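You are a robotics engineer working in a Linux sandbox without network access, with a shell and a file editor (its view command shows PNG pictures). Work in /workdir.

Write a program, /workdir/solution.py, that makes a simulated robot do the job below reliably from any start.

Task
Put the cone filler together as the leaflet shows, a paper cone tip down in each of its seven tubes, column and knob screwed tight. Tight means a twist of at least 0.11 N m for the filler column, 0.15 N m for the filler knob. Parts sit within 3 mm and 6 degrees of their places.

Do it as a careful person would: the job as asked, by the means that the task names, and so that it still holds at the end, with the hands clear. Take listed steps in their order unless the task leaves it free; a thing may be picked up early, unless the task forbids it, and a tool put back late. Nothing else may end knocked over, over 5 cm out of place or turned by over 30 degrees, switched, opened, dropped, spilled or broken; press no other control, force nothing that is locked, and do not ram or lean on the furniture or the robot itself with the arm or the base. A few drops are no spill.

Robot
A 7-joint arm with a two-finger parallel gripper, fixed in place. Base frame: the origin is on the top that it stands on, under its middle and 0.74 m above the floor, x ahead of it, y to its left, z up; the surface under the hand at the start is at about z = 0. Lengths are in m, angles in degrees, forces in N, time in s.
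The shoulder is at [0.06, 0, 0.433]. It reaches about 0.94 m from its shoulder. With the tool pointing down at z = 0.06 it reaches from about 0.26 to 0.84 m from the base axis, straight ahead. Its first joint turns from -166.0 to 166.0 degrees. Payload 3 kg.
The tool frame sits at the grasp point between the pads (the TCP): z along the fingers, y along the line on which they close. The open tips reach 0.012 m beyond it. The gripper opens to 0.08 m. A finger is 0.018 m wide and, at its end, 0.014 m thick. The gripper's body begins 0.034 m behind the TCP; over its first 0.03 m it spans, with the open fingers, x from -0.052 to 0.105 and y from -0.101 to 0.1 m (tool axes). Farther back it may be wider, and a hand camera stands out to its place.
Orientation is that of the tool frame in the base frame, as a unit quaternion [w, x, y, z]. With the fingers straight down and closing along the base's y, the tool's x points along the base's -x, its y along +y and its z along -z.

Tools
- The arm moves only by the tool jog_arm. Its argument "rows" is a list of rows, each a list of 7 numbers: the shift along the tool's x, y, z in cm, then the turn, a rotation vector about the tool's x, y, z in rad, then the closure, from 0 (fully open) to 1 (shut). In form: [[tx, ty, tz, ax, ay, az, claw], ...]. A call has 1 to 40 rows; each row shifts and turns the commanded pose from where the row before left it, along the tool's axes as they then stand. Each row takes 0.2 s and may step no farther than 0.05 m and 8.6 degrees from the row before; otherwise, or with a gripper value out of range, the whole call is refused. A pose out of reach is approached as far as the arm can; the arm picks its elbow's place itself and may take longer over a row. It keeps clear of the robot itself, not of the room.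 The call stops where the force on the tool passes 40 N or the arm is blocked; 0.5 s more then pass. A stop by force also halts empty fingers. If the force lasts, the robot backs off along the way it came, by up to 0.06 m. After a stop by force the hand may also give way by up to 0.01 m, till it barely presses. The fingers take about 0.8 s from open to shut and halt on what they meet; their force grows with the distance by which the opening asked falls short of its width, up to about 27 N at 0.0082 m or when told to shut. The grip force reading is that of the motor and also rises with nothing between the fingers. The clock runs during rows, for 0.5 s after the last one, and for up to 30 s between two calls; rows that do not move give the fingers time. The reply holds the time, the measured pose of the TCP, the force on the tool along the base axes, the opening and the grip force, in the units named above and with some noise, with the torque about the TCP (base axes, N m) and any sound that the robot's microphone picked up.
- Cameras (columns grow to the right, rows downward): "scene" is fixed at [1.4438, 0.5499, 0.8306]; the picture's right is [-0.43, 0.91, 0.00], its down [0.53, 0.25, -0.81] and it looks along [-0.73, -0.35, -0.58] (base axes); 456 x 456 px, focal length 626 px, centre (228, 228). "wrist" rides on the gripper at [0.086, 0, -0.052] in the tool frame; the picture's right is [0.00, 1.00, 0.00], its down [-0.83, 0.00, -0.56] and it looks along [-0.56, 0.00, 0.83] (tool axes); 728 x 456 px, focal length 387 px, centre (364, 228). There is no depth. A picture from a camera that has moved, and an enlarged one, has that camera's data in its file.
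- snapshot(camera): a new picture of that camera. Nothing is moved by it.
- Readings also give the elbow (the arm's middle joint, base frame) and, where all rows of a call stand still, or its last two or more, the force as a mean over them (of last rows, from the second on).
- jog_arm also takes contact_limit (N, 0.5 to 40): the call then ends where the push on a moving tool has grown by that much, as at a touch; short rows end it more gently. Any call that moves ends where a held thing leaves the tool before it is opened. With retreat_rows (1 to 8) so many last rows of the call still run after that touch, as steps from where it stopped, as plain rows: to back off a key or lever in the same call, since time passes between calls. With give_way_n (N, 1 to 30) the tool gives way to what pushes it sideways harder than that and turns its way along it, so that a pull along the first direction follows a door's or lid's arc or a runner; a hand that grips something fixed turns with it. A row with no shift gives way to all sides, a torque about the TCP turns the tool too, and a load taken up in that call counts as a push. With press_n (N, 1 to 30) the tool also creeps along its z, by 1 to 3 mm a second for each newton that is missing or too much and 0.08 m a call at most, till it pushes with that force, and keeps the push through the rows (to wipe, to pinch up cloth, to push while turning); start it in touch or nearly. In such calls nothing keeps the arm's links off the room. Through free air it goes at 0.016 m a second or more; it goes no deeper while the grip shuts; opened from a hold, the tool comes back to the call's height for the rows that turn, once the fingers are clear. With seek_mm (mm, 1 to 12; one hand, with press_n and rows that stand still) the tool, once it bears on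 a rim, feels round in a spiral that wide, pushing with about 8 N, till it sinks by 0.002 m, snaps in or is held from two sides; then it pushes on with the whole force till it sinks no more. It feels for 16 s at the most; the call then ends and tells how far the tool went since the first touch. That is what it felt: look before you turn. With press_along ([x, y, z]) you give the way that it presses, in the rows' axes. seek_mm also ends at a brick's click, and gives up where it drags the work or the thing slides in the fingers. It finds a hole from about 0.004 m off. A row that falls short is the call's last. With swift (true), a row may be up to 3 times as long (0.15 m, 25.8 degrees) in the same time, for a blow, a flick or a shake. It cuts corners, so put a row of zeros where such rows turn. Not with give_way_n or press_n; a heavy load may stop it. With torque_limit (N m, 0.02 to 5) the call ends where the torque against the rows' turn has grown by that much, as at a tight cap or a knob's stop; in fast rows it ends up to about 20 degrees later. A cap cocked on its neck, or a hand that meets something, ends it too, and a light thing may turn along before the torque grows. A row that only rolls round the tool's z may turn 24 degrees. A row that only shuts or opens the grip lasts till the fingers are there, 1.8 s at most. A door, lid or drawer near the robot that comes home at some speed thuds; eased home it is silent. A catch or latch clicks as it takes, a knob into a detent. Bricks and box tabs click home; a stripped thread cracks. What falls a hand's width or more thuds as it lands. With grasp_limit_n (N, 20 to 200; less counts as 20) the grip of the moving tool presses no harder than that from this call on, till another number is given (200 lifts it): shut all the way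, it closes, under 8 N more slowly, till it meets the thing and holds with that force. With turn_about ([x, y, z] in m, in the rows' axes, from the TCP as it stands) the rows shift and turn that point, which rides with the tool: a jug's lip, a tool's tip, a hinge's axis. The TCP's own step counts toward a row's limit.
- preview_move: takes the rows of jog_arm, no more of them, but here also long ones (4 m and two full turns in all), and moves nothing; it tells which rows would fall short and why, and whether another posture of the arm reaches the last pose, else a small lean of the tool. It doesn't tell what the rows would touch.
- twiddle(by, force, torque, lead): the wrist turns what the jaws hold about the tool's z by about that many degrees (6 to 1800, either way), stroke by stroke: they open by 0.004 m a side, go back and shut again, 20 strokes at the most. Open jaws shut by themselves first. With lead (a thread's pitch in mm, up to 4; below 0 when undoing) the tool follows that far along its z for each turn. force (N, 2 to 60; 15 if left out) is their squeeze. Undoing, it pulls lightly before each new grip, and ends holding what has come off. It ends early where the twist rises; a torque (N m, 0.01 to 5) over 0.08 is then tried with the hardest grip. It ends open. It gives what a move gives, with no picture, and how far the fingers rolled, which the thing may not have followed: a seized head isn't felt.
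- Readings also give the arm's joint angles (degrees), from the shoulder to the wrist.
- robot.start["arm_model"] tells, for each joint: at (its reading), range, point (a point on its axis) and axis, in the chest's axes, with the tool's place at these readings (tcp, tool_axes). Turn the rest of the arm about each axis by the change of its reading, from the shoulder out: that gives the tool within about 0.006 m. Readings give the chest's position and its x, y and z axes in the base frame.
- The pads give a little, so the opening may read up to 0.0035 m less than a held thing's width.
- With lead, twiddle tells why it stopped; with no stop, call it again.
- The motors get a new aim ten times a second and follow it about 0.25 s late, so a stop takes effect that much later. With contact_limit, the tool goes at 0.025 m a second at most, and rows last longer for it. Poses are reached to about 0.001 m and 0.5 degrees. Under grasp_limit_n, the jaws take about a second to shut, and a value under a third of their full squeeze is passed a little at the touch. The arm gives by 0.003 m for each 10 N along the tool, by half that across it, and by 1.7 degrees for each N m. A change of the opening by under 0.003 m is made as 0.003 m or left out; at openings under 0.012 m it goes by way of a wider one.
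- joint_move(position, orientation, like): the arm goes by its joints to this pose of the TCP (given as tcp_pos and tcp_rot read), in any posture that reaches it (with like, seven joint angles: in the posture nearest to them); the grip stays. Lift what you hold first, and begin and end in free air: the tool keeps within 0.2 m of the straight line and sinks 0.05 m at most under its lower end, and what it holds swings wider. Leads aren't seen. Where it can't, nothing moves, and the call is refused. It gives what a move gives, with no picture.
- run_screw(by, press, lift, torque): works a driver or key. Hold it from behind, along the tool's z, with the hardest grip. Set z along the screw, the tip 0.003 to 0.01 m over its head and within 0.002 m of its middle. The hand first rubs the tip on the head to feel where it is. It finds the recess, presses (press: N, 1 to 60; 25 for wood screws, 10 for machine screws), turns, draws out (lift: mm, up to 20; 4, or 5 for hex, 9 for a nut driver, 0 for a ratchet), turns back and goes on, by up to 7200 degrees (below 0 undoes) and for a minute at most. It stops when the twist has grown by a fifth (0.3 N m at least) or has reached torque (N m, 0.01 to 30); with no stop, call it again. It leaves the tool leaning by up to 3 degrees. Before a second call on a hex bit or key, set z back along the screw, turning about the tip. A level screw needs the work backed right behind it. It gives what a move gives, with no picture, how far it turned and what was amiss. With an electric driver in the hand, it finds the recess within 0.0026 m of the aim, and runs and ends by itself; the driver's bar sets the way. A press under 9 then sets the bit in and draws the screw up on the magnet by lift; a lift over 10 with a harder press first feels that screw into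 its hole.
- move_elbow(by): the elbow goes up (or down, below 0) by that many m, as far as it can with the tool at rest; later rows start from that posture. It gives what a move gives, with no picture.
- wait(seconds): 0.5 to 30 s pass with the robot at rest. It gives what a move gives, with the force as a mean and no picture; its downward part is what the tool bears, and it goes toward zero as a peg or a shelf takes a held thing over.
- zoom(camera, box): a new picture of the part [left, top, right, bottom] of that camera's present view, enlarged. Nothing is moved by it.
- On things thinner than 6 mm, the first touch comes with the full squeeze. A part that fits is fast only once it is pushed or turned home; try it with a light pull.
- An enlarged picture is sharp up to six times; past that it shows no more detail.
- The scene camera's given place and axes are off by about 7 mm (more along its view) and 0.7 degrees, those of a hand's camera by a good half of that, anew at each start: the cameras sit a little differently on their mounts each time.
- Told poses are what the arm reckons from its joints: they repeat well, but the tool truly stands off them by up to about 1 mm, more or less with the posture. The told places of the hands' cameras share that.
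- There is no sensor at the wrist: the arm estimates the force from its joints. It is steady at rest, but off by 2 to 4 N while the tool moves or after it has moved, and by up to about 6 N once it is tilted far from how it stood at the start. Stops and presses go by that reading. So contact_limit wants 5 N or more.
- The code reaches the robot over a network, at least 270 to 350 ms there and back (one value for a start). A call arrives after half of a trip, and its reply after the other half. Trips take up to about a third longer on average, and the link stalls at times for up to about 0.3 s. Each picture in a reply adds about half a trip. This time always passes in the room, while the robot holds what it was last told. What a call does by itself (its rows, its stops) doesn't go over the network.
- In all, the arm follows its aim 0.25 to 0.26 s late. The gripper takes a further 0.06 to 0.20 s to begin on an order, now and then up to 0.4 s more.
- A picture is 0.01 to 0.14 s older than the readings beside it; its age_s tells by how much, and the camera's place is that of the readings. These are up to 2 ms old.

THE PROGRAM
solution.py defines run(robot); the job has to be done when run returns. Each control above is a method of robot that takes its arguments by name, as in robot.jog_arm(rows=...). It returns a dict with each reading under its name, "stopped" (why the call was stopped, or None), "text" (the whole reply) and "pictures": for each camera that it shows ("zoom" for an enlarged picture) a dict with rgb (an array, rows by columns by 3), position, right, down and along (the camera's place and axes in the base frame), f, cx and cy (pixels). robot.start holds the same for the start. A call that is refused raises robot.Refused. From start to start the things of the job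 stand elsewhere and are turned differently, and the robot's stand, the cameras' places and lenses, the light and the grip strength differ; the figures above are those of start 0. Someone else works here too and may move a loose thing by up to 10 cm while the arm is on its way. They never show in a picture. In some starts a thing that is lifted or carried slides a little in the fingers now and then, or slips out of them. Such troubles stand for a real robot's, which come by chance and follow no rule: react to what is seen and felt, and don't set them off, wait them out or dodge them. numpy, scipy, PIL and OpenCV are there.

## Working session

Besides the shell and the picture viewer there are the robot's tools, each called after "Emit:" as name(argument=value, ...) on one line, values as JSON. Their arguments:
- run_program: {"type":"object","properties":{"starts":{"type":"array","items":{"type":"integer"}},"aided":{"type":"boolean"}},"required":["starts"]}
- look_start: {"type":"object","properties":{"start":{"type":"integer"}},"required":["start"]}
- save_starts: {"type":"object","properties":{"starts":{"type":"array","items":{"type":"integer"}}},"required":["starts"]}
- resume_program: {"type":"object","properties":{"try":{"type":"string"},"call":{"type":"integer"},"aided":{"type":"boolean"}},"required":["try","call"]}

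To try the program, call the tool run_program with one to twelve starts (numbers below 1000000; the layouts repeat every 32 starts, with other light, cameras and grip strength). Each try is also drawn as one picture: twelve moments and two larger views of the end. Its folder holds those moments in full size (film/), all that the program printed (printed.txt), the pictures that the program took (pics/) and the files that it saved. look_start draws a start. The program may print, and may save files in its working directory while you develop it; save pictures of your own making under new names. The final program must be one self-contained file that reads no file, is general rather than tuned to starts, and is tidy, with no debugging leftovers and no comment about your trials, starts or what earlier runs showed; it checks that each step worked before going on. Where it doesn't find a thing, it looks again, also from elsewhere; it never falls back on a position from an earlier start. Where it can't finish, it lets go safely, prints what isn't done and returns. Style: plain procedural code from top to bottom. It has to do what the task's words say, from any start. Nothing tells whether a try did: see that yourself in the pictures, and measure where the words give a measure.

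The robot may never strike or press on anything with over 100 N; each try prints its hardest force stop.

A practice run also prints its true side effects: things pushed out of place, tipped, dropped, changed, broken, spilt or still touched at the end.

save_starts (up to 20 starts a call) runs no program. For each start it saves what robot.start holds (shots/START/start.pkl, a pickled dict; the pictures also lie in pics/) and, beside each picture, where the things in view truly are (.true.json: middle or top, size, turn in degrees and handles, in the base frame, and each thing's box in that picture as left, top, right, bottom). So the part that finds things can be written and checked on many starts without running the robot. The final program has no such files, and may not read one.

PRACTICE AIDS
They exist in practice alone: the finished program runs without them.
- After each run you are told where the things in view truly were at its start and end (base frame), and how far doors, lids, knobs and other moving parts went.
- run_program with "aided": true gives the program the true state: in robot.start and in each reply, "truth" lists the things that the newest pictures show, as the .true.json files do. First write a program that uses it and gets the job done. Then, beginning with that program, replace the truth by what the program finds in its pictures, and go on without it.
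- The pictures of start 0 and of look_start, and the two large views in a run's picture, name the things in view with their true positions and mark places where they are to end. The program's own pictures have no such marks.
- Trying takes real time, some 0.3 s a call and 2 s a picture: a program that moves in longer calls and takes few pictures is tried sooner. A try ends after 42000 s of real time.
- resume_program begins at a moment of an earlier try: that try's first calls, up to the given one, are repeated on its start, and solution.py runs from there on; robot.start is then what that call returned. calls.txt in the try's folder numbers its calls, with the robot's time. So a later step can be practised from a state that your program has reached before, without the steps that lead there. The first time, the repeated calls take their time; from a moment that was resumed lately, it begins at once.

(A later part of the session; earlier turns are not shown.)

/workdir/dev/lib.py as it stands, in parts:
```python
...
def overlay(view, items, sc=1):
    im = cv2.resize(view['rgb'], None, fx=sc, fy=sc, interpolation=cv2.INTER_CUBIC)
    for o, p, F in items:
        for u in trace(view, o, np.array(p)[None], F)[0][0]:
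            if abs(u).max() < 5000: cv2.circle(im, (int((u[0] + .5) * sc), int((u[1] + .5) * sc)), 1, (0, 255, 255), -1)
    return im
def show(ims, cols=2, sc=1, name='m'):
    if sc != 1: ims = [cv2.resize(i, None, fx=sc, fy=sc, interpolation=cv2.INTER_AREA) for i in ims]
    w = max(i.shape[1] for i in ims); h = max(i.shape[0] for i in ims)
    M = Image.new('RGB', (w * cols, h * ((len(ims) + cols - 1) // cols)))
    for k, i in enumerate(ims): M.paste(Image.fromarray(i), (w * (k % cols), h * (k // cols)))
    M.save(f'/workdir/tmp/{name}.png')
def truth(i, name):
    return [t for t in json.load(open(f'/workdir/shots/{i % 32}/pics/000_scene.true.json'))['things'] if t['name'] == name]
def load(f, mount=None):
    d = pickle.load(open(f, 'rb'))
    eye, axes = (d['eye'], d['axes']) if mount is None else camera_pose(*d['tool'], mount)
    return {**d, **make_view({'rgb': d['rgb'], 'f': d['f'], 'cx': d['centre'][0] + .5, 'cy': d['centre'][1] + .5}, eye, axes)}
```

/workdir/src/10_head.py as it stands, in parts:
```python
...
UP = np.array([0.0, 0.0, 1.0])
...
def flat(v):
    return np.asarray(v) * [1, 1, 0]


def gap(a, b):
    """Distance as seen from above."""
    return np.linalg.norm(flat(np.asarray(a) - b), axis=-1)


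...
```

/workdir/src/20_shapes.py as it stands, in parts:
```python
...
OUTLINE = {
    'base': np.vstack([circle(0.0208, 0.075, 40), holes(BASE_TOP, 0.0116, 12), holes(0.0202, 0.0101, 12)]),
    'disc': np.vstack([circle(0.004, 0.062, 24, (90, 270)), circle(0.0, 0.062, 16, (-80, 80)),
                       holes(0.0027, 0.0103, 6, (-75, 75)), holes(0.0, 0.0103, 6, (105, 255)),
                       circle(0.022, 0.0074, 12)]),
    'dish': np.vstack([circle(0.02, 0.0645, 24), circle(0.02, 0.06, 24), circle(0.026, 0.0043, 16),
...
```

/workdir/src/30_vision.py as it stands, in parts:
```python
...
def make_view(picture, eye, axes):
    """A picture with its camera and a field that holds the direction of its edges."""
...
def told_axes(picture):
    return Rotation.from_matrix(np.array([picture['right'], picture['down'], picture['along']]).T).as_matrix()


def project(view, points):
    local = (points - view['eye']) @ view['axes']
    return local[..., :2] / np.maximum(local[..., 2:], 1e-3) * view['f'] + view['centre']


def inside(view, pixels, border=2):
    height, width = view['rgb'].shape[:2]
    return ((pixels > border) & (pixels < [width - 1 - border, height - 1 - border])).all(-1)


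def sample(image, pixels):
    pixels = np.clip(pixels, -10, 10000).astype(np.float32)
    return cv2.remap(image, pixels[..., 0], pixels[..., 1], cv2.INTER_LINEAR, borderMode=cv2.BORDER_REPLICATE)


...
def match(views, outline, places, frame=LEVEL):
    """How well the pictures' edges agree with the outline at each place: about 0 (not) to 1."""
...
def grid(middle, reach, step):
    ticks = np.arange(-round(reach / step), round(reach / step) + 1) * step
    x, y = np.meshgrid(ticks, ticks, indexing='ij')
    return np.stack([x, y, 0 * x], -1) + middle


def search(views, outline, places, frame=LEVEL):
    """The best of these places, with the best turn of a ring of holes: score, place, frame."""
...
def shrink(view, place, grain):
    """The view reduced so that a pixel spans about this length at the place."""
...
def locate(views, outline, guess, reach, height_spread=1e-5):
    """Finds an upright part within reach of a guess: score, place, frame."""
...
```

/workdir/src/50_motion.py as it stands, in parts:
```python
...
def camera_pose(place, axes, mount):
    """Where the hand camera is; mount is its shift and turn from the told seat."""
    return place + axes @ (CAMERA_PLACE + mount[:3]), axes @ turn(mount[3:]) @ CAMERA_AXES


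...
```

```bash
cd /workdir && cat src/40_arm.py src/50_motion.py src/60_survey.py dev/dbg.py dev/x4.py dev/lib.py
```

```text
# ---------------------------------------------------------------- the arm
# A stance is [x, y, z, heading, lean]: the hand camera faces the heading, and a lean turns the
# hand about the jaws' line so that the camera rises.

SHOULDER = np.array([0.06, 0.0, 0.433])
UPPER_ARM, ELBOW, FOREARM, WRIST, HAND = 0.316, 0.0825, 0.384, 0.088, 0.207
JOINT_RANGE = np.array([[-164, 164], [-99, 99], [-164, 164], [6, 174], [-164, 164], [-33, 179], [-209, 119]])
CAMERA_PLACE = np.array([0.086, 0.0, -0.052])
CAMERA_AXES = turn([0, np.radians(-34.25), 0]) @ spin(90)
CRUISE_HEIGHT = 0.28


def tip(degrees):
    return turn([0, np.radians(degrees), 0])


def tool_axes(stance):
    return spin(stance[3]) @ tip(180 + stance[4])


def stance_of(place, axes):
    return np.array([*place, bearing(axes[:, 1]) - 90, np.degrees(np.arctan2(axes[2, 0], -axes[2, 2]))])


def forward(q):
    """The tool's place and axes at these joint angles."""
    upper = spin(q[0]) @ tip(q[1]) @ spin(q[2])
    fore = upper @ tip(q[3])
    hand = fore @ spin(q[4]) @ tip(q[5])
    place = SHOULDER + upper @ [ELBOW, 0, UPPER_ARM] + fore @ [-ELBOW, 0, FOREARM] + hand @ [-WRIST, 0, HAND]
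    return place, hand @ spin(q[6])


def postures(stance):
    """The joint angles that reach a stance, and how awkward each set of them is."""
    def dot(a, b):
        return (a * b).sum(-1)

    def angle(axis, a, b):
        return np.arctan2(dot(axis, np.cross(a, b)), dot(a, b))

    x, y, z = tool_axes(stance).T
    q7, bend, side = (a.ravel() for a in np.meshgrid(np.radians(np.arange(-204, 115, 3)), [-1, 1], [-1, 1]))
    offset = np.outer(np.sin(q7), y) - np.outer(np.cos(q7), x)
    wrist = stance[:3] - HAND * z - WRIST * offset - SHOULDER
    first, second = np.hypot(UPPER_ARM, ELBOW), np.hypot(FOREARM, ELBOW)
    with np.errstate(invalid='ignore'):
        q4 = np.arccos((dot(wrist, wrist) - first ** 2 - second ** 2) / (2 * first * second))
        q4 += np.arctan2(ELBOW, UPPER_ARM) + np.arctan2(ELBOW, FOREARM)
        along = UPPER_ARM * np.cos(q4) + ELBOW * np.sin(q4) + FOREARM
        q6 = np.arctan2(dot(wrist, offset), wrist @ z) + bend * np.arccos(along / np.hypot(wrist @ z, dot(wrist, offset)))
        fore = np.outer(np.cos(q6), z) + np.sin(q6)[:, None] * offset
        hinge = unit(np.cross(wrist, fore))
        upper = np.cos(q4)[:, None] * fore - np.sin(q4)[:, None] * np.cross(hinge, fore)
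        q1 = np.arctan2(side * upper[:, 1], side * upper[:, 0])
        q3 = angle(upper, np.c_[-np.sin(q1), np.cos(q1), 0 * q1], hinge)
        q5 = angle(fore, hinge, np.cross(offset, z))
        q = np.degrees(np.c_[q1, side * np.arccos(upper[:, 2]), q3, q4, q5, q6, q7])
    room = np.minimum(q - JOINT_RANGE[:, 0], JOINT_RANGE[:, 1] - q)
    fine = (room > 1.5).all(1) & (gap(wrist, 0) > 0.15) & (upper[:, 2] > 0.02)
    strain = ((hinge[:, 2] / 0.5) ** 2 + (q[:, 2] / 90) ** 2 + (q[:, 4] / 90) ** 2 + np.exp(-room / 4).sum(1) * 3
              + np.exp((34 - q[:, 3]) / 6) + np.exp((0.17 - gap(wrist, 0)) / 0.015))
    return q[fine], strain[fine]


def least_strain(stance):
    return postures(stance)[1].min(initial=np.inf)


def route(stances, start=None):
    """The smoothest run of postures through stances: its cost, and the joint angles."""
    layers = [postures(stance) for stance in stances]
    if start is not None:
        layers[0] = (np.array([start], float), np.zeros(1))
    if not all(len(q) for q, _ in layers):
        return np.inf, None
    cost, links = layers[0][1], []
    for (before, _), (after, strain) in zip(layers, layers[1:]):
        total = cost + (((after[:, None] - before) / 20) ** 2).sum(2)
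        links.append(total.argmin(1))
        cost = total.min(1) + strain * (1 if after is layers[-1][0] else 0.15)
    chosen = [cost.argmin()]
    for link in links[::-1]:
        chosen.append(link[chosen[-1]])
    return cost.min(), np.array([q[k] for (q, _), k in zip(layers, chosen[::-1])])


def between(a, b):
    count = max(1, int(np.ceil(max(np.linalg.norm((b - a)[:3]) / 0.04, abs(b - a)[3:].max() / 15))))
    return list(np.linspace(a, b, count + 1)[1:])


def way_up(stance, height):
    """Stances that lead straight up, and toward easier reach only where the arm needs it."""
    path = [np.array(stance, float)]
    while path[-1][2] < height - 0.005:
        step = path[-1].copy()
        step[2] = min(height, step[2] + 0.03)
        outward = flat(step[:3] - SHOULDER)
        allowed = max(4, least_strain(path[-1]) - 0.5)
        for _ in range(8):
            if least_strain(step) <= allowed:
                break
            step[:3] += 0.01 * unit(outward) * np.sign(0.5 - np.linalg.norm(outward))
        path.append(step)
    return path


def way_to(start, goal, height, joints):
    """Stances and joint angles from start up to a height, across, and down to the goal."""
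    best = (np.inf, None, None)
    rise = way_up(start, height)
    near = start[3] + wrap(goal[3] - start[3])
    for heading in (near, near - np.copysign(360, near - start[3])):
        fall = way_up([*goal[:3], heading, goal[4]], height)[::-1]
        middle = (rise[-1] + fall[0]) / 2
        outward = flat(middle[:3] - SHOULDER)
        middle[:3] += unit(outward) * max(0, 0.42 - np.linalg.norm(outward))
        for across in (between(rise[-1], fall[0]), between(rise[-1], middle) + between(middle, fall[0])):
            path = rise + across + fall[1:]
            cost, q = route(path, joints)
            if cost < best[0]:
                best = (cost, path, q)
    return best[1:]


# ---------------------------------------------------------------- moving
# The job's state is one dict: the robot, its last readings, its aim, and all that was found.

def take_readings(job, reply, aim=None):
    """Notes a reply. The aim is kept where the arm got there, else it is where the arm is."""
    w, x, y, z = reply['tcp_rot']
    job['reply'] = reply
    job['place'], job['axes'] = np.array(reply['tcp_pos'], float), Rotation.from_quat([x, y, z, w]).as_matrix()
    arrived = (aim is not None and not reply['stopped'] and np.linalg.norm(aim[0] - job['place']) < 0.003
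               and Rotation.from_matrix(aim[1].T @ job['axes']).magnitude() < 0.03)
    job['aim'] = aim if arrived else (job['place'], job['axes'])
    return arrived


def move(job, place, axes=None, step=0.03, **options):
    """Goes straight to a pose; tells whether it got there."""
    start, start_axes = job['aim']
    axes = start_axes if axes is None else axes
    twist = Rotation.from_matrix(start_axes.T @ axes).as_rotvec()
    count = int(np.clip(np.ceil(max(np.linalg.norm(place - start) / step, np.linalg.norm(twist) / 0.13)), 1, 40))
    rows = [[*((start_axes @ turn(twist * k / count)).T @ (place - start) * 100 / count), *(twist / count), job['claw']]
            for k in range(count)]
    return take_readings(job, job['robot'].jog_arm(rows=np.array(rows).tolist(), **options), (np.array(place), axes))


def set_jaws(job, opening, **options):
    """Drives the jaws to an opening; returns the one that they reached."""
    job['claw'] = float(np.clip(1 - opening / 0.08, 0, 1))
    take_readings(job, job['robot'].jog_arm(rows=[[0] * 6 + [job['claw']]], **options), job['aim'])
    return job['reply']['gripper_width']


def follow(job, path, joints):
    """Runs along a route by joint moves, each as long as stays close to it."""
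    def stays_close(a, b):
        for k in range(a + 1, b):
            share = (k - a) / (b - a)
            place, axes = forward(joints[a] + share * (joints[b] - joints[a]))
            end = place + 0.1 * axes[:, 2]
            line = np.array([s[:3] + 0.1 * tool_axes(s)[:, 2] for s in np.linspace(path[k - 1], path[k + 1], 9)])
            if place[2] > CRUISE_HEIGHT - 0.01 and end[2] > line[:, 2].min() - 0.012:
                margin = 0.1
            else:
                margin = 0.01
            if np.linalg.norm(line - end, axis=1).min() > margin:
                return False
        return True

    at = 0
    while at < len(path) - 1:
        to = next(k for k in range(len(path) - 1, at, -1) if stays_close(at, k))
        place, axes = path[to][:3], tool_axes(path[to])
        try:
            reply = job['robot'].joint_move(position=place.tolist(), like=joints[to].tolist(),
                                            orientation=np.roll(Rotation.from_matrix(axes).as_quat(), 1).tolist())
        except job['robot'].Refused:
            if not move(job, place, axes):
                return False
        else:
            if not take_readings(job, reply, (place, axes)):
                return False
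        at = to
    return True


def travel(job, goal, height=CRUISE_HEIGHT):
    """Goes to a stance by way of a height; tells whether it got there."""
    if least_strain(goal) == np.inf:
        return False
    path, joints = way_to(stance_of(*job['aim']), goal, height, job['reply']['joint angles'])
    return path is not None and follow(job, path, joints)


def look(job, at=None, enlarge=1.0):
    """A hand camera view, enlarged about a point if one is given."""
    if at is None:
        picture = job['robot'].snapshot(camera='wrist')['pictures']['wrist']
    else:
        lens = job['robot'].start['pictures']['wrist']
        half = np.array([lens['cx'], lens['cy']])
        eye, axes = camera_pose(job['place'], job['axes'], job['mount'])
        middle = project({'eye': eye, 'axes': axes, 'f': lens['f'], 'centre': half}, at)
        middle = np.clip(middle, half / enlarge, 2 * half - half / enlarge)
        box = np.r_[middle - half / enlarge, middle + half / enlarge]
        picture = job['robot'].zoom(camera='wrist', box=box.tolist())['pictures']['zoom']
    tool = (job['place'], told_axes(picture) @ CAMERA_AXES.T)
    return {**make_view(picture, *camera_pose(*tool, job['mount'])), 'tool': tool}


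def camera_pose(place, axes, mount):
    """Where the hand camera is; mount is its shift and turn from the told seat."""
    return place + axes @ (CAMERA_PLACE + mount[:3]), axes @ turn(mount[3:]) @ CAMERA_AXES


def facing(target, heading, lean, distance):
    """The stance in which the hand camera has the target in its middle."""
    axes = tool_axes([0, 0, 0, heading, lean])
    return np.array([*(target - axes @ (CAMERA_AXES[:, 2] * distance + CAMERA_PLACE)), heading, lean])


# ---------------------------------------------------------------- finding things

def remount(view, mount):
    eye, axes = camera_pose(*view['tool'], mount)
    return {**view, 'eye': eye, 'axes': axes}


def solve_mount(views, base):
    """The hand camera's true seat, from views of the base taken all round the tool's axis."""
    def misses(numbers):
        mount = numbers[:6] * spread
        seen = [remount(view, mount) for view, _ in sights]
        return np.concatenate([(view['eye'] + view['axes'] @ local - [*numbers[6:], 0]) / local[2] * [500, 500, 300]
                               for view, (_, local) in zip(seen, sights)] + [numbers[:6]])

    spread, mount = np.array([0.003] * 3 + [0.006] * 3), np.zeros(6)
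    for reach in (0.02, 0.004):
        sights = []
        for view in (remount(view, mount) for view in views):
            score, place, _ = locate([view], OUTLINE['base'], base, reach, 0.005)
            if score > 0.55:
                sights.append((view, (place - view['eye']) @ view['axes']))
        if len(sights) < 6:
            return None
        fit = least_squares(misses, [0] * 6 + [*base[:2]], loss='soft_l1', f_scale=2)
        mount, base = fit.x[:6] * spread, np.array([*fit.x[6:], 0])
        if abs(fit.fun).max() > 12:
            return None
    return mount, base


def colour_maps(views, cells):
    """For each cell, the share of the views in which it shows the table, wood, green or black."""
    shares, count = 0, 1e-6
    for view in views:
        pixels = project(view, cells)
        r, g, b = np.moveaxis(sample(cv2.GaussianBlur(view['rgb'], (0, 0), 1), pixels).astype(float) + 4, -1, 0)
        seen = inside(view, pixels)
        light = np.percentile(view['rgb'].max(2), 70)
        black = np.maximum(np.maximum(r, g), b) < 0.5 * light
        table = (r > 1.12 * g) & (r - g > 1.15 * (g - b)) & (r > 0.25 * light)
        wood = (b < 0.68 * g) & (g > 0.58 * r) & (g < 1.05 * r) & ~table
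        shares, count = shares + np.array([table, wood, g > 1.15 * r, black & (r < 1.25 * g)]) * seen, count + seen
    return dict(zip(('table', 'wood', 'green', 'black'), shares / count))


import pickle as _pk, time as _time
_N = [0]
def log(*a):
    with open('log.txt', 'a') as f: print(*a, file=f)
def keep(view, name, **more):
    d = {k: view[k] for k in ('rgb', 'eye', 'axes', 'f', 'centre', 'tool') if k in view}
    d.update(more)
    _pk.dump(d, open('%03d_%s.pkl' % (_N[0], name), 'wb')); _N[0] += 1
_take = take_readings
def take_readings(job, reply, aim=None):
    ok = _take(job, reply, aim)
    r = reply
    log('  t%.0f' % r['clock'], np.round(stance_of(job['place'], job['axes']) * [1000, 1000, 1000, 1, 1], 1).tolist(), 'q', np.round(r['joint angles']).astype(int).tolist(), 'F', r['contact_force'], 'w', r['gripper_width'], r['finger_force'], '' if ok else 'NOT', r['stopped'] or '', r.get('sound', ''))
    return ok
def run(robot):
    job = {'robot': robot, 'claw': 0.0, 'mount': np.zeros(6)}
    take_readings(job, robot.start)
    p=robot.start['pictures']['scene']; v=make_view(p,p['position'],told_axes(p))
    G=grid([0.06,0,0],0.75,0.003); px=project(v,G+UP*.022); c=sample(v['rgb'],px).astype(np.float32)+4
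    y=((c[...,2]<0.68*c[...,1])&(c[...,1]>0.68*c[...,0])&(c[...,1]<1.05*c[...,0])&inside(v,px)).astype(np.float32)
    k=(gap(grid([0,0,0],.07,.003),0)<.07).astype(np.float32); fr=cv2.filter2D(y,-1,k/k.sum())
    P=G[fr>0.5]; rim=match([v],OUTLINE['base'][:40],P); P=P[np.argsort(-rim)[:300]]
    sc,b,F=search([v],OUTLINE['base'],P)
    out = unit(flat(b - SHOULDER)); side = np.cross(UP, out); h = bearing(out)
    for a, c, hd, lean in [(0.2, 0.08, 0, 15), (0.02, -0.08, 0, 28), (0.02, 0.1, 180, 34), (-0.12, -0.05, 180, 18)]:
        if travel(job, facing(b + a * out + c * side, h + hd, lean, 0.58), 0.33):
            keep(look(job), 'over', base=b)
    for hd, z, d in [(180, .125, 0), (90, .125, 0), (0, .125, 0), (-90, .125, 0), (-90, .23, 0.0), (0, .23, 0.0), (90, .23, 0.0), (180, .23, 0.0)]:
        if travel(job, np.array([b[0], b[1], z, h + hd, 0]), 0.12 if job['place'][2] < 0.25 else 0.28):
            keep(look(job, b + UP * .02, 1.0 if z < .2 else 1.7), 'cal', base=b)
    for w in (0.04, 0.02, 0.0):
        set_jaws(job, w)
        keep(look(job, job['place'], 2.0), 'jaws')
import glob, pickle, json, time, sys
from PIL import Image
for f in sorted(glob.glob('/workdir/src/[0-9]*.py')): exec(compile(open(f).read(), f, 'exec'))
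def overlay(view, items, sc=1):
    im = cv2.resize(view['rgb'], None, fx=sc, fy=sc, interpolation=cv2.INTER_CUBIC)
    for o, p, F in items:
        for u in trace(view, o, np.array(p)[None], F)[0][0]:
            if abs(u).max() < 5000: cv2.circle(im, (int((u[0] + .5) * sc), int((u[1] + .5) * sc)), 1, (0, 255, 255), -1)
    return im
def show(ims, cols=2, sc=1, name='m'):
    if sc != 1: ims = [cv2.resize(i, None, fx=sc, fy=sc, interpolation=cv2.INTER_AREA) for i in ims]
    w = max(i.shape[1] for i in ims); h = max(i.shape[0] for i in ims)
    M = Image.new('RGB', (w * cols, h * ((len(ims) + cols - 1) // cols)))
    for k, i in enumerate(ims): M.paste(Image.fromarray(i), (w * (k % cols), h * (k // cols)))
    M.save(f'/workdir/tmp/{name}.png')
def truth(i, name):
    return [t for t in json.load(open(f'/workdir/shots/{i % 32}/pics/000_scene.true.json'))['things'] if t['name'] == name]
def load(f, mount=None):
    d = pickle.load(open(f, 'rb'))
    eye, axes = (d['eye'], d['axes']) if mount is None else camera_pose(*d['tool'], mount)
    return {**d, **make_view({'rgb': d['rgb'], 'f': d['f'], 'cx': d['centre'][0] + .5, 'cy': d['centre'][1] + .5}, eye, axes)}
```

View /workdir/start0/pics/000_scene.png

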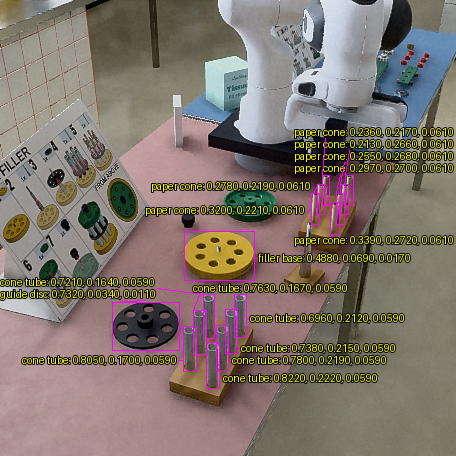

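```bash
cd /workdir && cat dev/t2.py; ls runs; ls runs/007_start0; python3 -c "
exec(open('dev/lib.py').read())
M=pickle.load(open('tmp/M.pkl','rb')); print(M)
ims=[load(f)['rgb'] for f in sorted(glob.glob('runs/007_start0/*over.pkl'))]
show(ims,2)
"; nproc
```

```text
from lib import *
np.set_printoptions(precision=2,suppress=True,linewidth=200)
ims=[]; M={}
for st in (0,1,2,4):
    V=[load(f) for f in sorted(glob.glob(f'../runs/007_start{st}/*cal.pkl'))]; O=[load(f) for f in sorted(glob.glob(f'../runs/007_start{st}/*over.pkl'))]
    t=time.time(); sc,b,F=locate(O[1:2],OUTLINE['base'],O[0]['base'],.04)
    m,b=solve_mount(V,b); M[st]=(m,b); print(st,sc,m[:3]*1e3,np.degrees(m[3:]),b*1e3,truth(st,'filler base')[0]['centre'],time.time()-t)
    r=[locate([remount(v,m)],OUTLINE['base'],b,.004,.005) for v in V+O]
    print(np.array([[x[0],*(x[1]-b)*1e3,bearing(x[2][:,0])%PITCH] for x in r]).T)
    c=colour_maps([remount(v,m) for v in O],grid(b+UP*.015,.45,.002))
    ims.append((np.dstack([c['table']*.5+c['wood'],c['green']+c['wood'],c['black']]).clip(0,1)*255).astype(np.uint8))
show(ims,4); pickle.dump(M,open('../tmp/M.pkl','wb'))
002_start1
003_start1
004_start3
005_start3
006_start3
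007_start0
007_start1
007_start2
007_start4
000_over.pkl
001_over.pkl
002_over.pkl
003_over.pkl
004_cal.pkl
005_cal.pkl
006_cal.pkl
007_cal.pkl
008_cal.pkl
009_cal.pkl
010_cal.pkl
011_cal.pkl
012_jaws.pkl
013_jaws.pkl
014_jaws.pkl
calls.txt
film
film.png
pics
printed.txt
solution.py
{0: (array([-0.00760383, -0.00258215,  0.01047794, -0.00786138,  0.00755022,
        0.00084989]), array([0.48767326, 0.06920892, 0.        ])), 1: (array([-0.00470035, -0.00181781,  0.00726152,  0.00931608, -0.00012   ,
        0.00064472]), array([ 0.07033776, -0.53035989,  0.        ])), 2: (array([ 0.00261123,  0.0038726 , -0.00227923, -0.00145483,  0.0010171 ,
       -0.00109912]), array([ 0.26658452, -0.37092833,  0.        ])), 4: (array([ 0.00297475, -0.00105924, -0.00122102,  0.00070451,  0.00236529,
        0.00039374]), array([0.27524859, 0.39984759, 0.        ]))}
2
```

View /workdir/tmp/m.png

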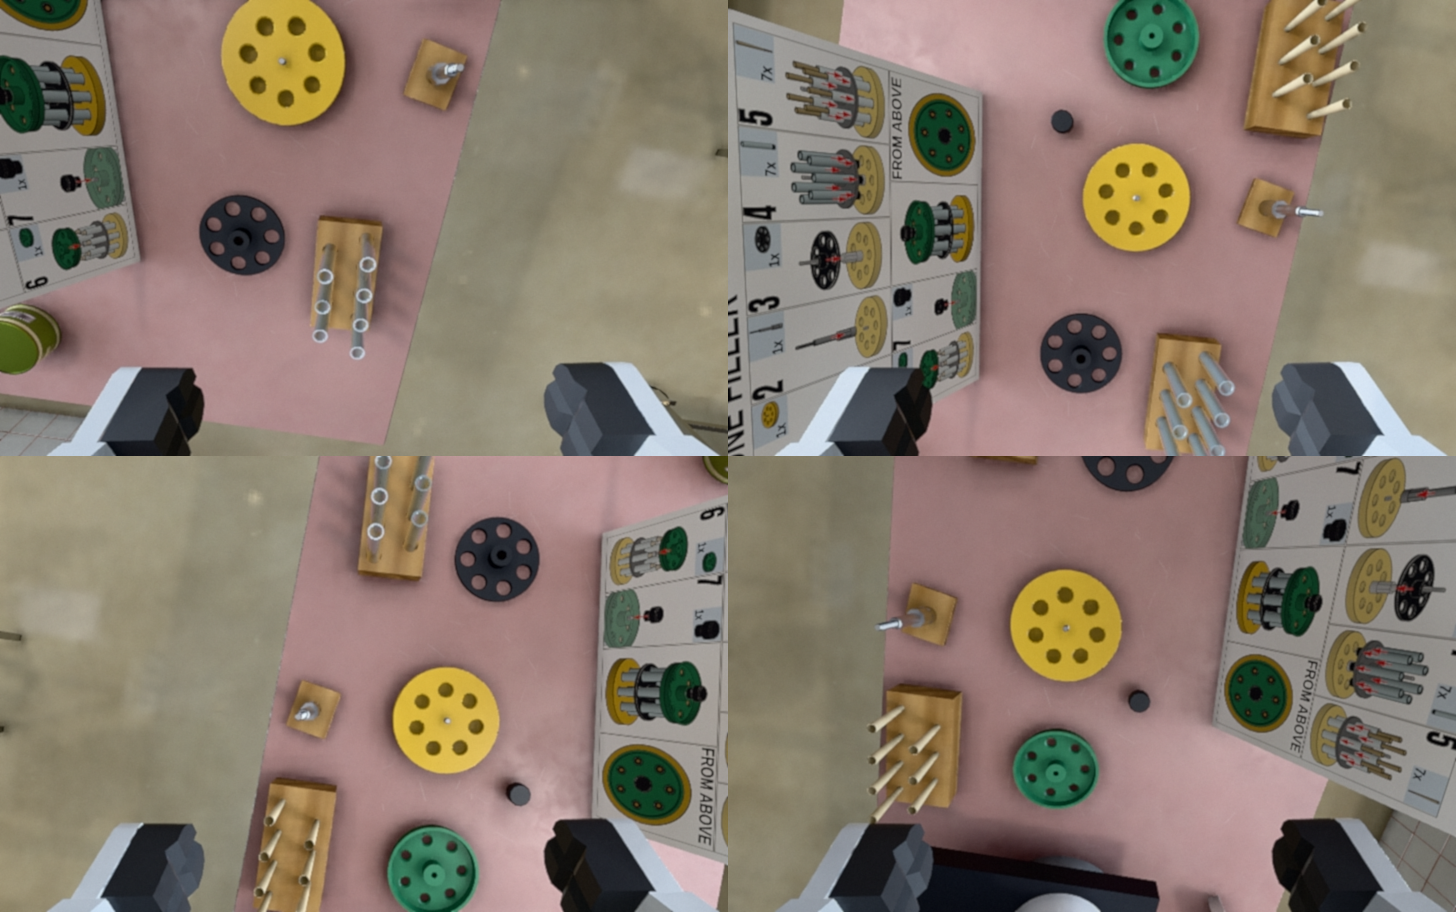

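```bash
cd /workdir && cat > src/60_survey.py <<'EOF'


# ---------------------------------------------------------------- finding things

# For each part: the colour that gives it away, at which height and over which radius, the share
# of that patch which must show it, and the height at which the part's foot starts out.
LOOKS = {'base': ('yellow', 0.022, 0.07, 0.5, 0.0), 'disc': ('black', 0.004, 0.06, 0.35, 0.0),
         'dish': ('green', 0.015, 0.06, 0.5, 0.0), 'knob': ('black', 0.02, 0.012, 0.5, 0.0),
         'column': ('yellow', 0.015, 0.028, 0.3, 0.0205), 'tube': ('yellow', 0.022, 0.02, 0.2, 0.006),
         'cone': ('yellow', 0.022, 0.02, 0.2, 0.006)}


def remount(view, mount):
    eye, axes = camera_pose(*view['tool'], mount)
    return {**view, 'eye': eye, 'axes': axes}


def solve_mount(views, base):
    """The hand camera's true seat, from views of the base taken all round the tool's axis."""
    def misses(numbers):
        mount = numbers[:6] * spread
        seen = [remount(view, mount) for view, _ in sights]
        return np.concatenate([(view['eye'] + view['axes'] @ local - [*numbers[6:], 0]) / local[2] * [500, 500, 300]
                               for view, (_, local) in zip(seen, sights)] + [numbers[:6]])

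    spread, mount = np.array([0.003] * 3 + [0.006] * 3), np.zeros(6)
    for reach in (0.02, 0.004):
        sights = []
        for view in (remount(view, mount) for view in views):
            score, place, _ = locate([view], OUTLINE['base'], base, reach, 0.005)
            if score > 0.55:
                sights.append((view, (place - view['eye']) @ view['axes']))
        if len(sights) < 6:
            return None
        fit = least_squares(misses, [0] * 6 + [*base[:2]], loss='soft_l1', f_scale=2)
        mount, base = fit.x[:6] * spread, np.array([*fit.x[6:], 0])
        if abs(fit.fun).max() > 12:
            return None
    return mount, base


def colour_mask(view, colour):
    """Where the picture shows the table, yellow (as the base and wood are), green or black."""
    r, g, b = np.moveaxis(cv2.GaussianBlur(view['rgb'], (0, 0), 1).astype(np.float32) + 4, -1, 0)
    light = np.percentile(view['rgb'].max(2), 70)
    table = (r > 1.12 * g) & (r - g > 1.15 * (g - b)) & (r > 0.25 * light)
    masks = {'table': table, 'green': g > 1.15 * r,
             'yellow': (b < 0.68 * g) & (g > 0.58 * r) & (g < 1.05 * r) & ~table,
             'black': (np.maximum(np.maximum(r, g), b) < 0.5 * light) & (r < 1.25 * g)}
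    return masks[colour].astype(np.float32)


def colour_share(views, colour, cells):
    """For each cell, the share of the views in which it shows this colour."""
    total, count = 0, 1e-6
    for view in views:
        pixels = project(view, cells)
        seen = inside(view, pixels)
        total, count = total + sample(colour_mask(view, colour), pixels) * seen, count + seen
    return total / count


def round_patch(radius, step):
    patch = (gap(grid(0, radius, step), 0) <= radius).astype(np.float32)
    return patch / patch.sum()


def spot(views, kind, middle, reach, count=1):
    """The likeliest places of such parts about a middle: a list of score, place, frame."""
    colour, height, radius, least, foot = LOOKS[kind]
    outline, cells = OUTLINE[kind], grid(flat(middle), reach, 0.004)
    share = cv2.filter2D(colour_share(views, colour, cells + UP * height), -1, round_patch(radius, 0.004))
    places = (cells[share > least][:, None] + grid(UP * foot, 0.0013, 0.0013).reshape(-1, 3)).reshape(-1, 3)
    coarse = [shrink(view, middle, 0.001) for view in views]
    scores, found = match(coarse, outline[~outline[:, 6:].any(1)][::2], places), []
    while len(found) < count + 3 and len(places):
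        best = places[scores.argmax()]
        found.append(search(coarse, outline, grid(best, 0.002, 0.0007)))
        apart = gap(places, best) > 0.022
        places, scores = places[apart], scores[apart]
    return sorted(found, key=lambda entry: -entry[0])
EOF
cat > dev/t3.py <<'EOF'
from lib import *
np.set_printoptions(precision=3,suppress=True,linewidth=200)
M=pickle.load(open('../tmp/M.pkl','rb')); ims=[]
for st in (0,1,2,4):
    m,b=M[st]; O=[load(f,m) for f in sorted(glob.glob(f'../runs/007_start{st}/*over.pkl'))]
    items=[]
    for kind,n,name in [('base',1,'filler base'),('disc',1,'guide disc'),('dish',1,''),('knob',1,''),('column',1,''),('tube',7,'cone tube'),('cone',7,'paper cone')]:
        t=time.time(); r=spot(O,kind,b,.5,n); T=[x['centre'] for x in truth(st,name)]
        print(st,kind,'%.1fs'%(time.time()-t),np.array([x[0] for x in r]), np.round([gap(T,x[1]).min()*1e3 for x in r],1) if T else '')
        items+=[(OUTLINE[kind],x[1],x[2]) for x in r[:n]]
    ims.append(overlay(O[1],items))
show(ims,2)
EOF
cd dev && python3 t3.py
```

```text
0 base 0.5s [0.943 0.246 0.239 0.142] [ 0.6 20.9 20.9 22.4]
0 disc 0.8s [0.955 0.224 0.138 0.133] [  1.9 398.3 375.3 379.8]
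0 dish 0.6s [0.843 0.223 0.201 0.161] 
0 knob 0.7s [0.899 0.572 0.552 0.513] 
0 column 0.9s [0.494 0.37  0.34  0.332] 
0 tube 1.0s [0.735 0.725 0.688 0.647 0.628 0.499 0.389 0.38  0.369 0.367] [  0.6   1.9   1.4   3.    1.7 223.7 264.8 208.8 205.3 255. ]
0 cone 0.6s [0.669 0.656 0.651 0.647 0.636 0.622 0.611 0.587 0.566 0.522] [  1.4 401.5 395.9 360.5 435.    1.6   2.1 442.8   2.1   1.5]
1 base 0.5s [0.926 0.128 0.127 0.069] [  2.2  21.8  21.  239.6]
1 disc 1.0s [0.918 0.14  0.117 0.107] [  2.7 514.8 388.5 410.8]
1 dish 0.5s [0.826 0.218 0.124 0.119] 
1 knob 0.8s [0.866 0.529 0.513 0.471] 
1 column 1.1s [0.449 0.32  0.313 0.296] 
1 tube 1.2s [0.689 0.686 0.68  0.675 0.66  0.655 0.573 0.54  0.45  0.401] [  2.4   3.2   2.6   2.1   3.5   2.4   2.4 212.6 193.1 153.8]
1 cone 0.9s [0.715 0.706 0.682 0.68  0.68  0.669 0.667 0.659 0.648 0.624] [  1.7   2.1   2.6   2.3 379.8 342.7 380.9   2.1 417.9   2.7]
2 base 0.7s [0.951 0.228 0.169 0.162] [ 1.3 21.1 21.5 22.4]
2 disc 0.7s [0.91  0.184 0.173 0.136] [  1.5 528.6 441.6 547.6]
2 dish 0.4s [0.811 0.201 0.152 0.133] 
2 knob 0.5s [0.873 0.683 0.519 0.399] 
2 column 2.2s [0.472 0.408 0.387 0.347] 
2 tube 2.4s [0.709 0.639 0.59  0.58  0.564 0.559 0.546 0.435 0.431 0.396] [  1.1   0.6   0.8   2.4   1.7   1.6   1.8 181.4 231.3 175.4]
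2 cone 1.7s [0.688 0.652 0.637 0.611 0.607 0.596 0.595 0.584 0.564 0.536] [352.    1.1 311.4 374.1 333.8   0.4   1.3 269.9 291.6   1.1]
4 base 0.5s [0.929 0.212 0.126 0.122] [ 1.3 21.  22.2 23.7]
4 disc 1.1s [0.941 0.244 0.131 0.118] [  3.5 292.5 296.4 275.1]
4 dish 0.6s [0.808 0.312 0.189 0.137] 
4 knob 0.8s [0.875 0.645 0.52  0.492] 
4 column 0.7s [0.467 0.349 0.346 0.33 ] 
4 tube 0.8s [0.726 0.708 0.69  0.679 0.677 0.644 0.565 0.415 0.377 0.375] [  2.2   2.2   2.1   2.6   2.1   2.9   2.6 187.8 197.6 157.2]
4 cone 0.6s [0.721 0.708 0.672 0.659 0.658 0.648 0.626 0.614 0.614 0.61 ] [433.1 391.5 415.5 457.3 349.9 374.2   1.2  41.7   0.5   0.9]
```

View /workdir/tmp/m.png

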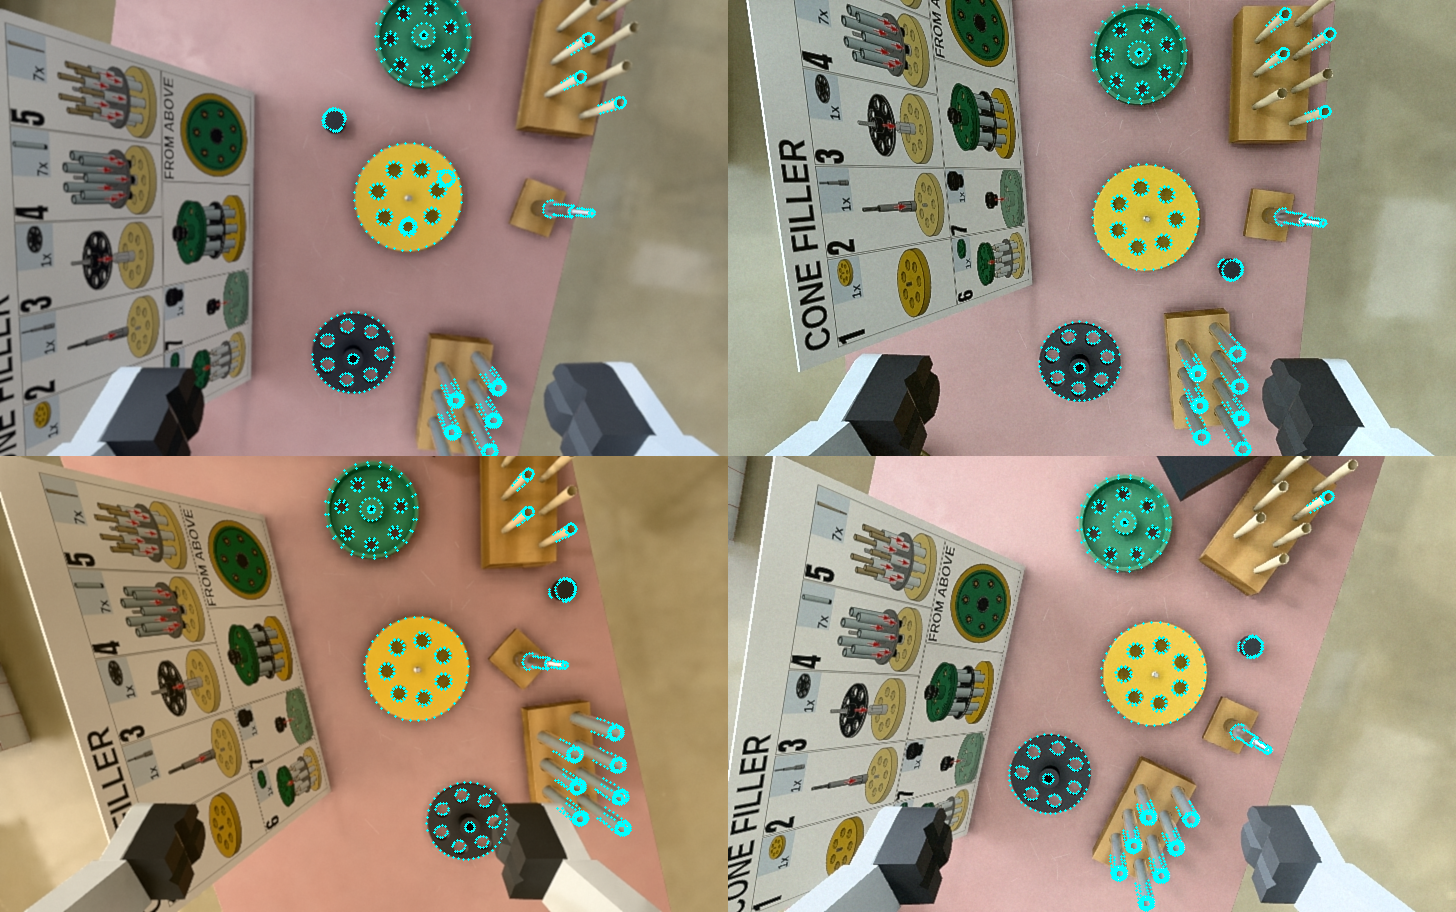

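```bash
cd /workdir && cat > dev/t4.py <<'EOF'
from lib import *
np.set_printoptions(precision=3,suppress=True,linewidth=200)
M=pickle.load(open('../tmp/M.pkl','rb')); ims=[]
def clutter(views, middle):
    cells, levels = grid(middle, 0.6, 0.01), np.arange(0, 0.3, 0.015)
    solid = colour_share(views, 'table', np.vstack([cells + UP * z for z in levels])).reshape(len(levels), *cells.shape[:2]) < 0.1
    bare = ndimage.binary_opening(~solid[0], np.ones((3, 3)))
    labels, n = ndimage.label(bare)
    table = cv2.fillConvexPoly(np.zeros(bare.shape, np.uint8), cv2.convexHull(np.argwhere(bare)[:, ::-1].astype(np.int32)), 1)
    h = np.logical_and.accumulate(solid).sum(0) * 0.015 * table
    return h, table
for st in (0,1,2,4):
    m,b=M[st]; O=[load(f,m) for f in sorted(glob.glob(f'../runs/007_start{st}/*over.pkl'))+sorted(glob.glob(f'../runs/007_start{st}/*cal.pkl'))]
    p=pickle.load(open(f'../shots/{st}/start.pkl','rb'))['pictures']['scene']; v=make_view(p,p['position'],told_axes(p))
    t=time.time(); h,T=clutter(O+[v],b); print(time.time()-t)
    im=cv2.applyColorMap((h/.3*255).astype(np.uint8),cv2.COLORMAP_JET)[...,::-1]*(T[...,None]>0)
    ims.append(cv2.resize(im.astype(np.uint8),None,fx=3,fy=3,interpolation=cv2.INTER_NEAREST))
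    ims.append(sample(v['rgb'],project(v,grid(b,.6,.01/3))))
show(ims,4)
EOF
cd dev && python3 t4.py
```

```text
0.3592972755432129
0.31583571434020996
0.3109452724456787
0.323073148727417
```

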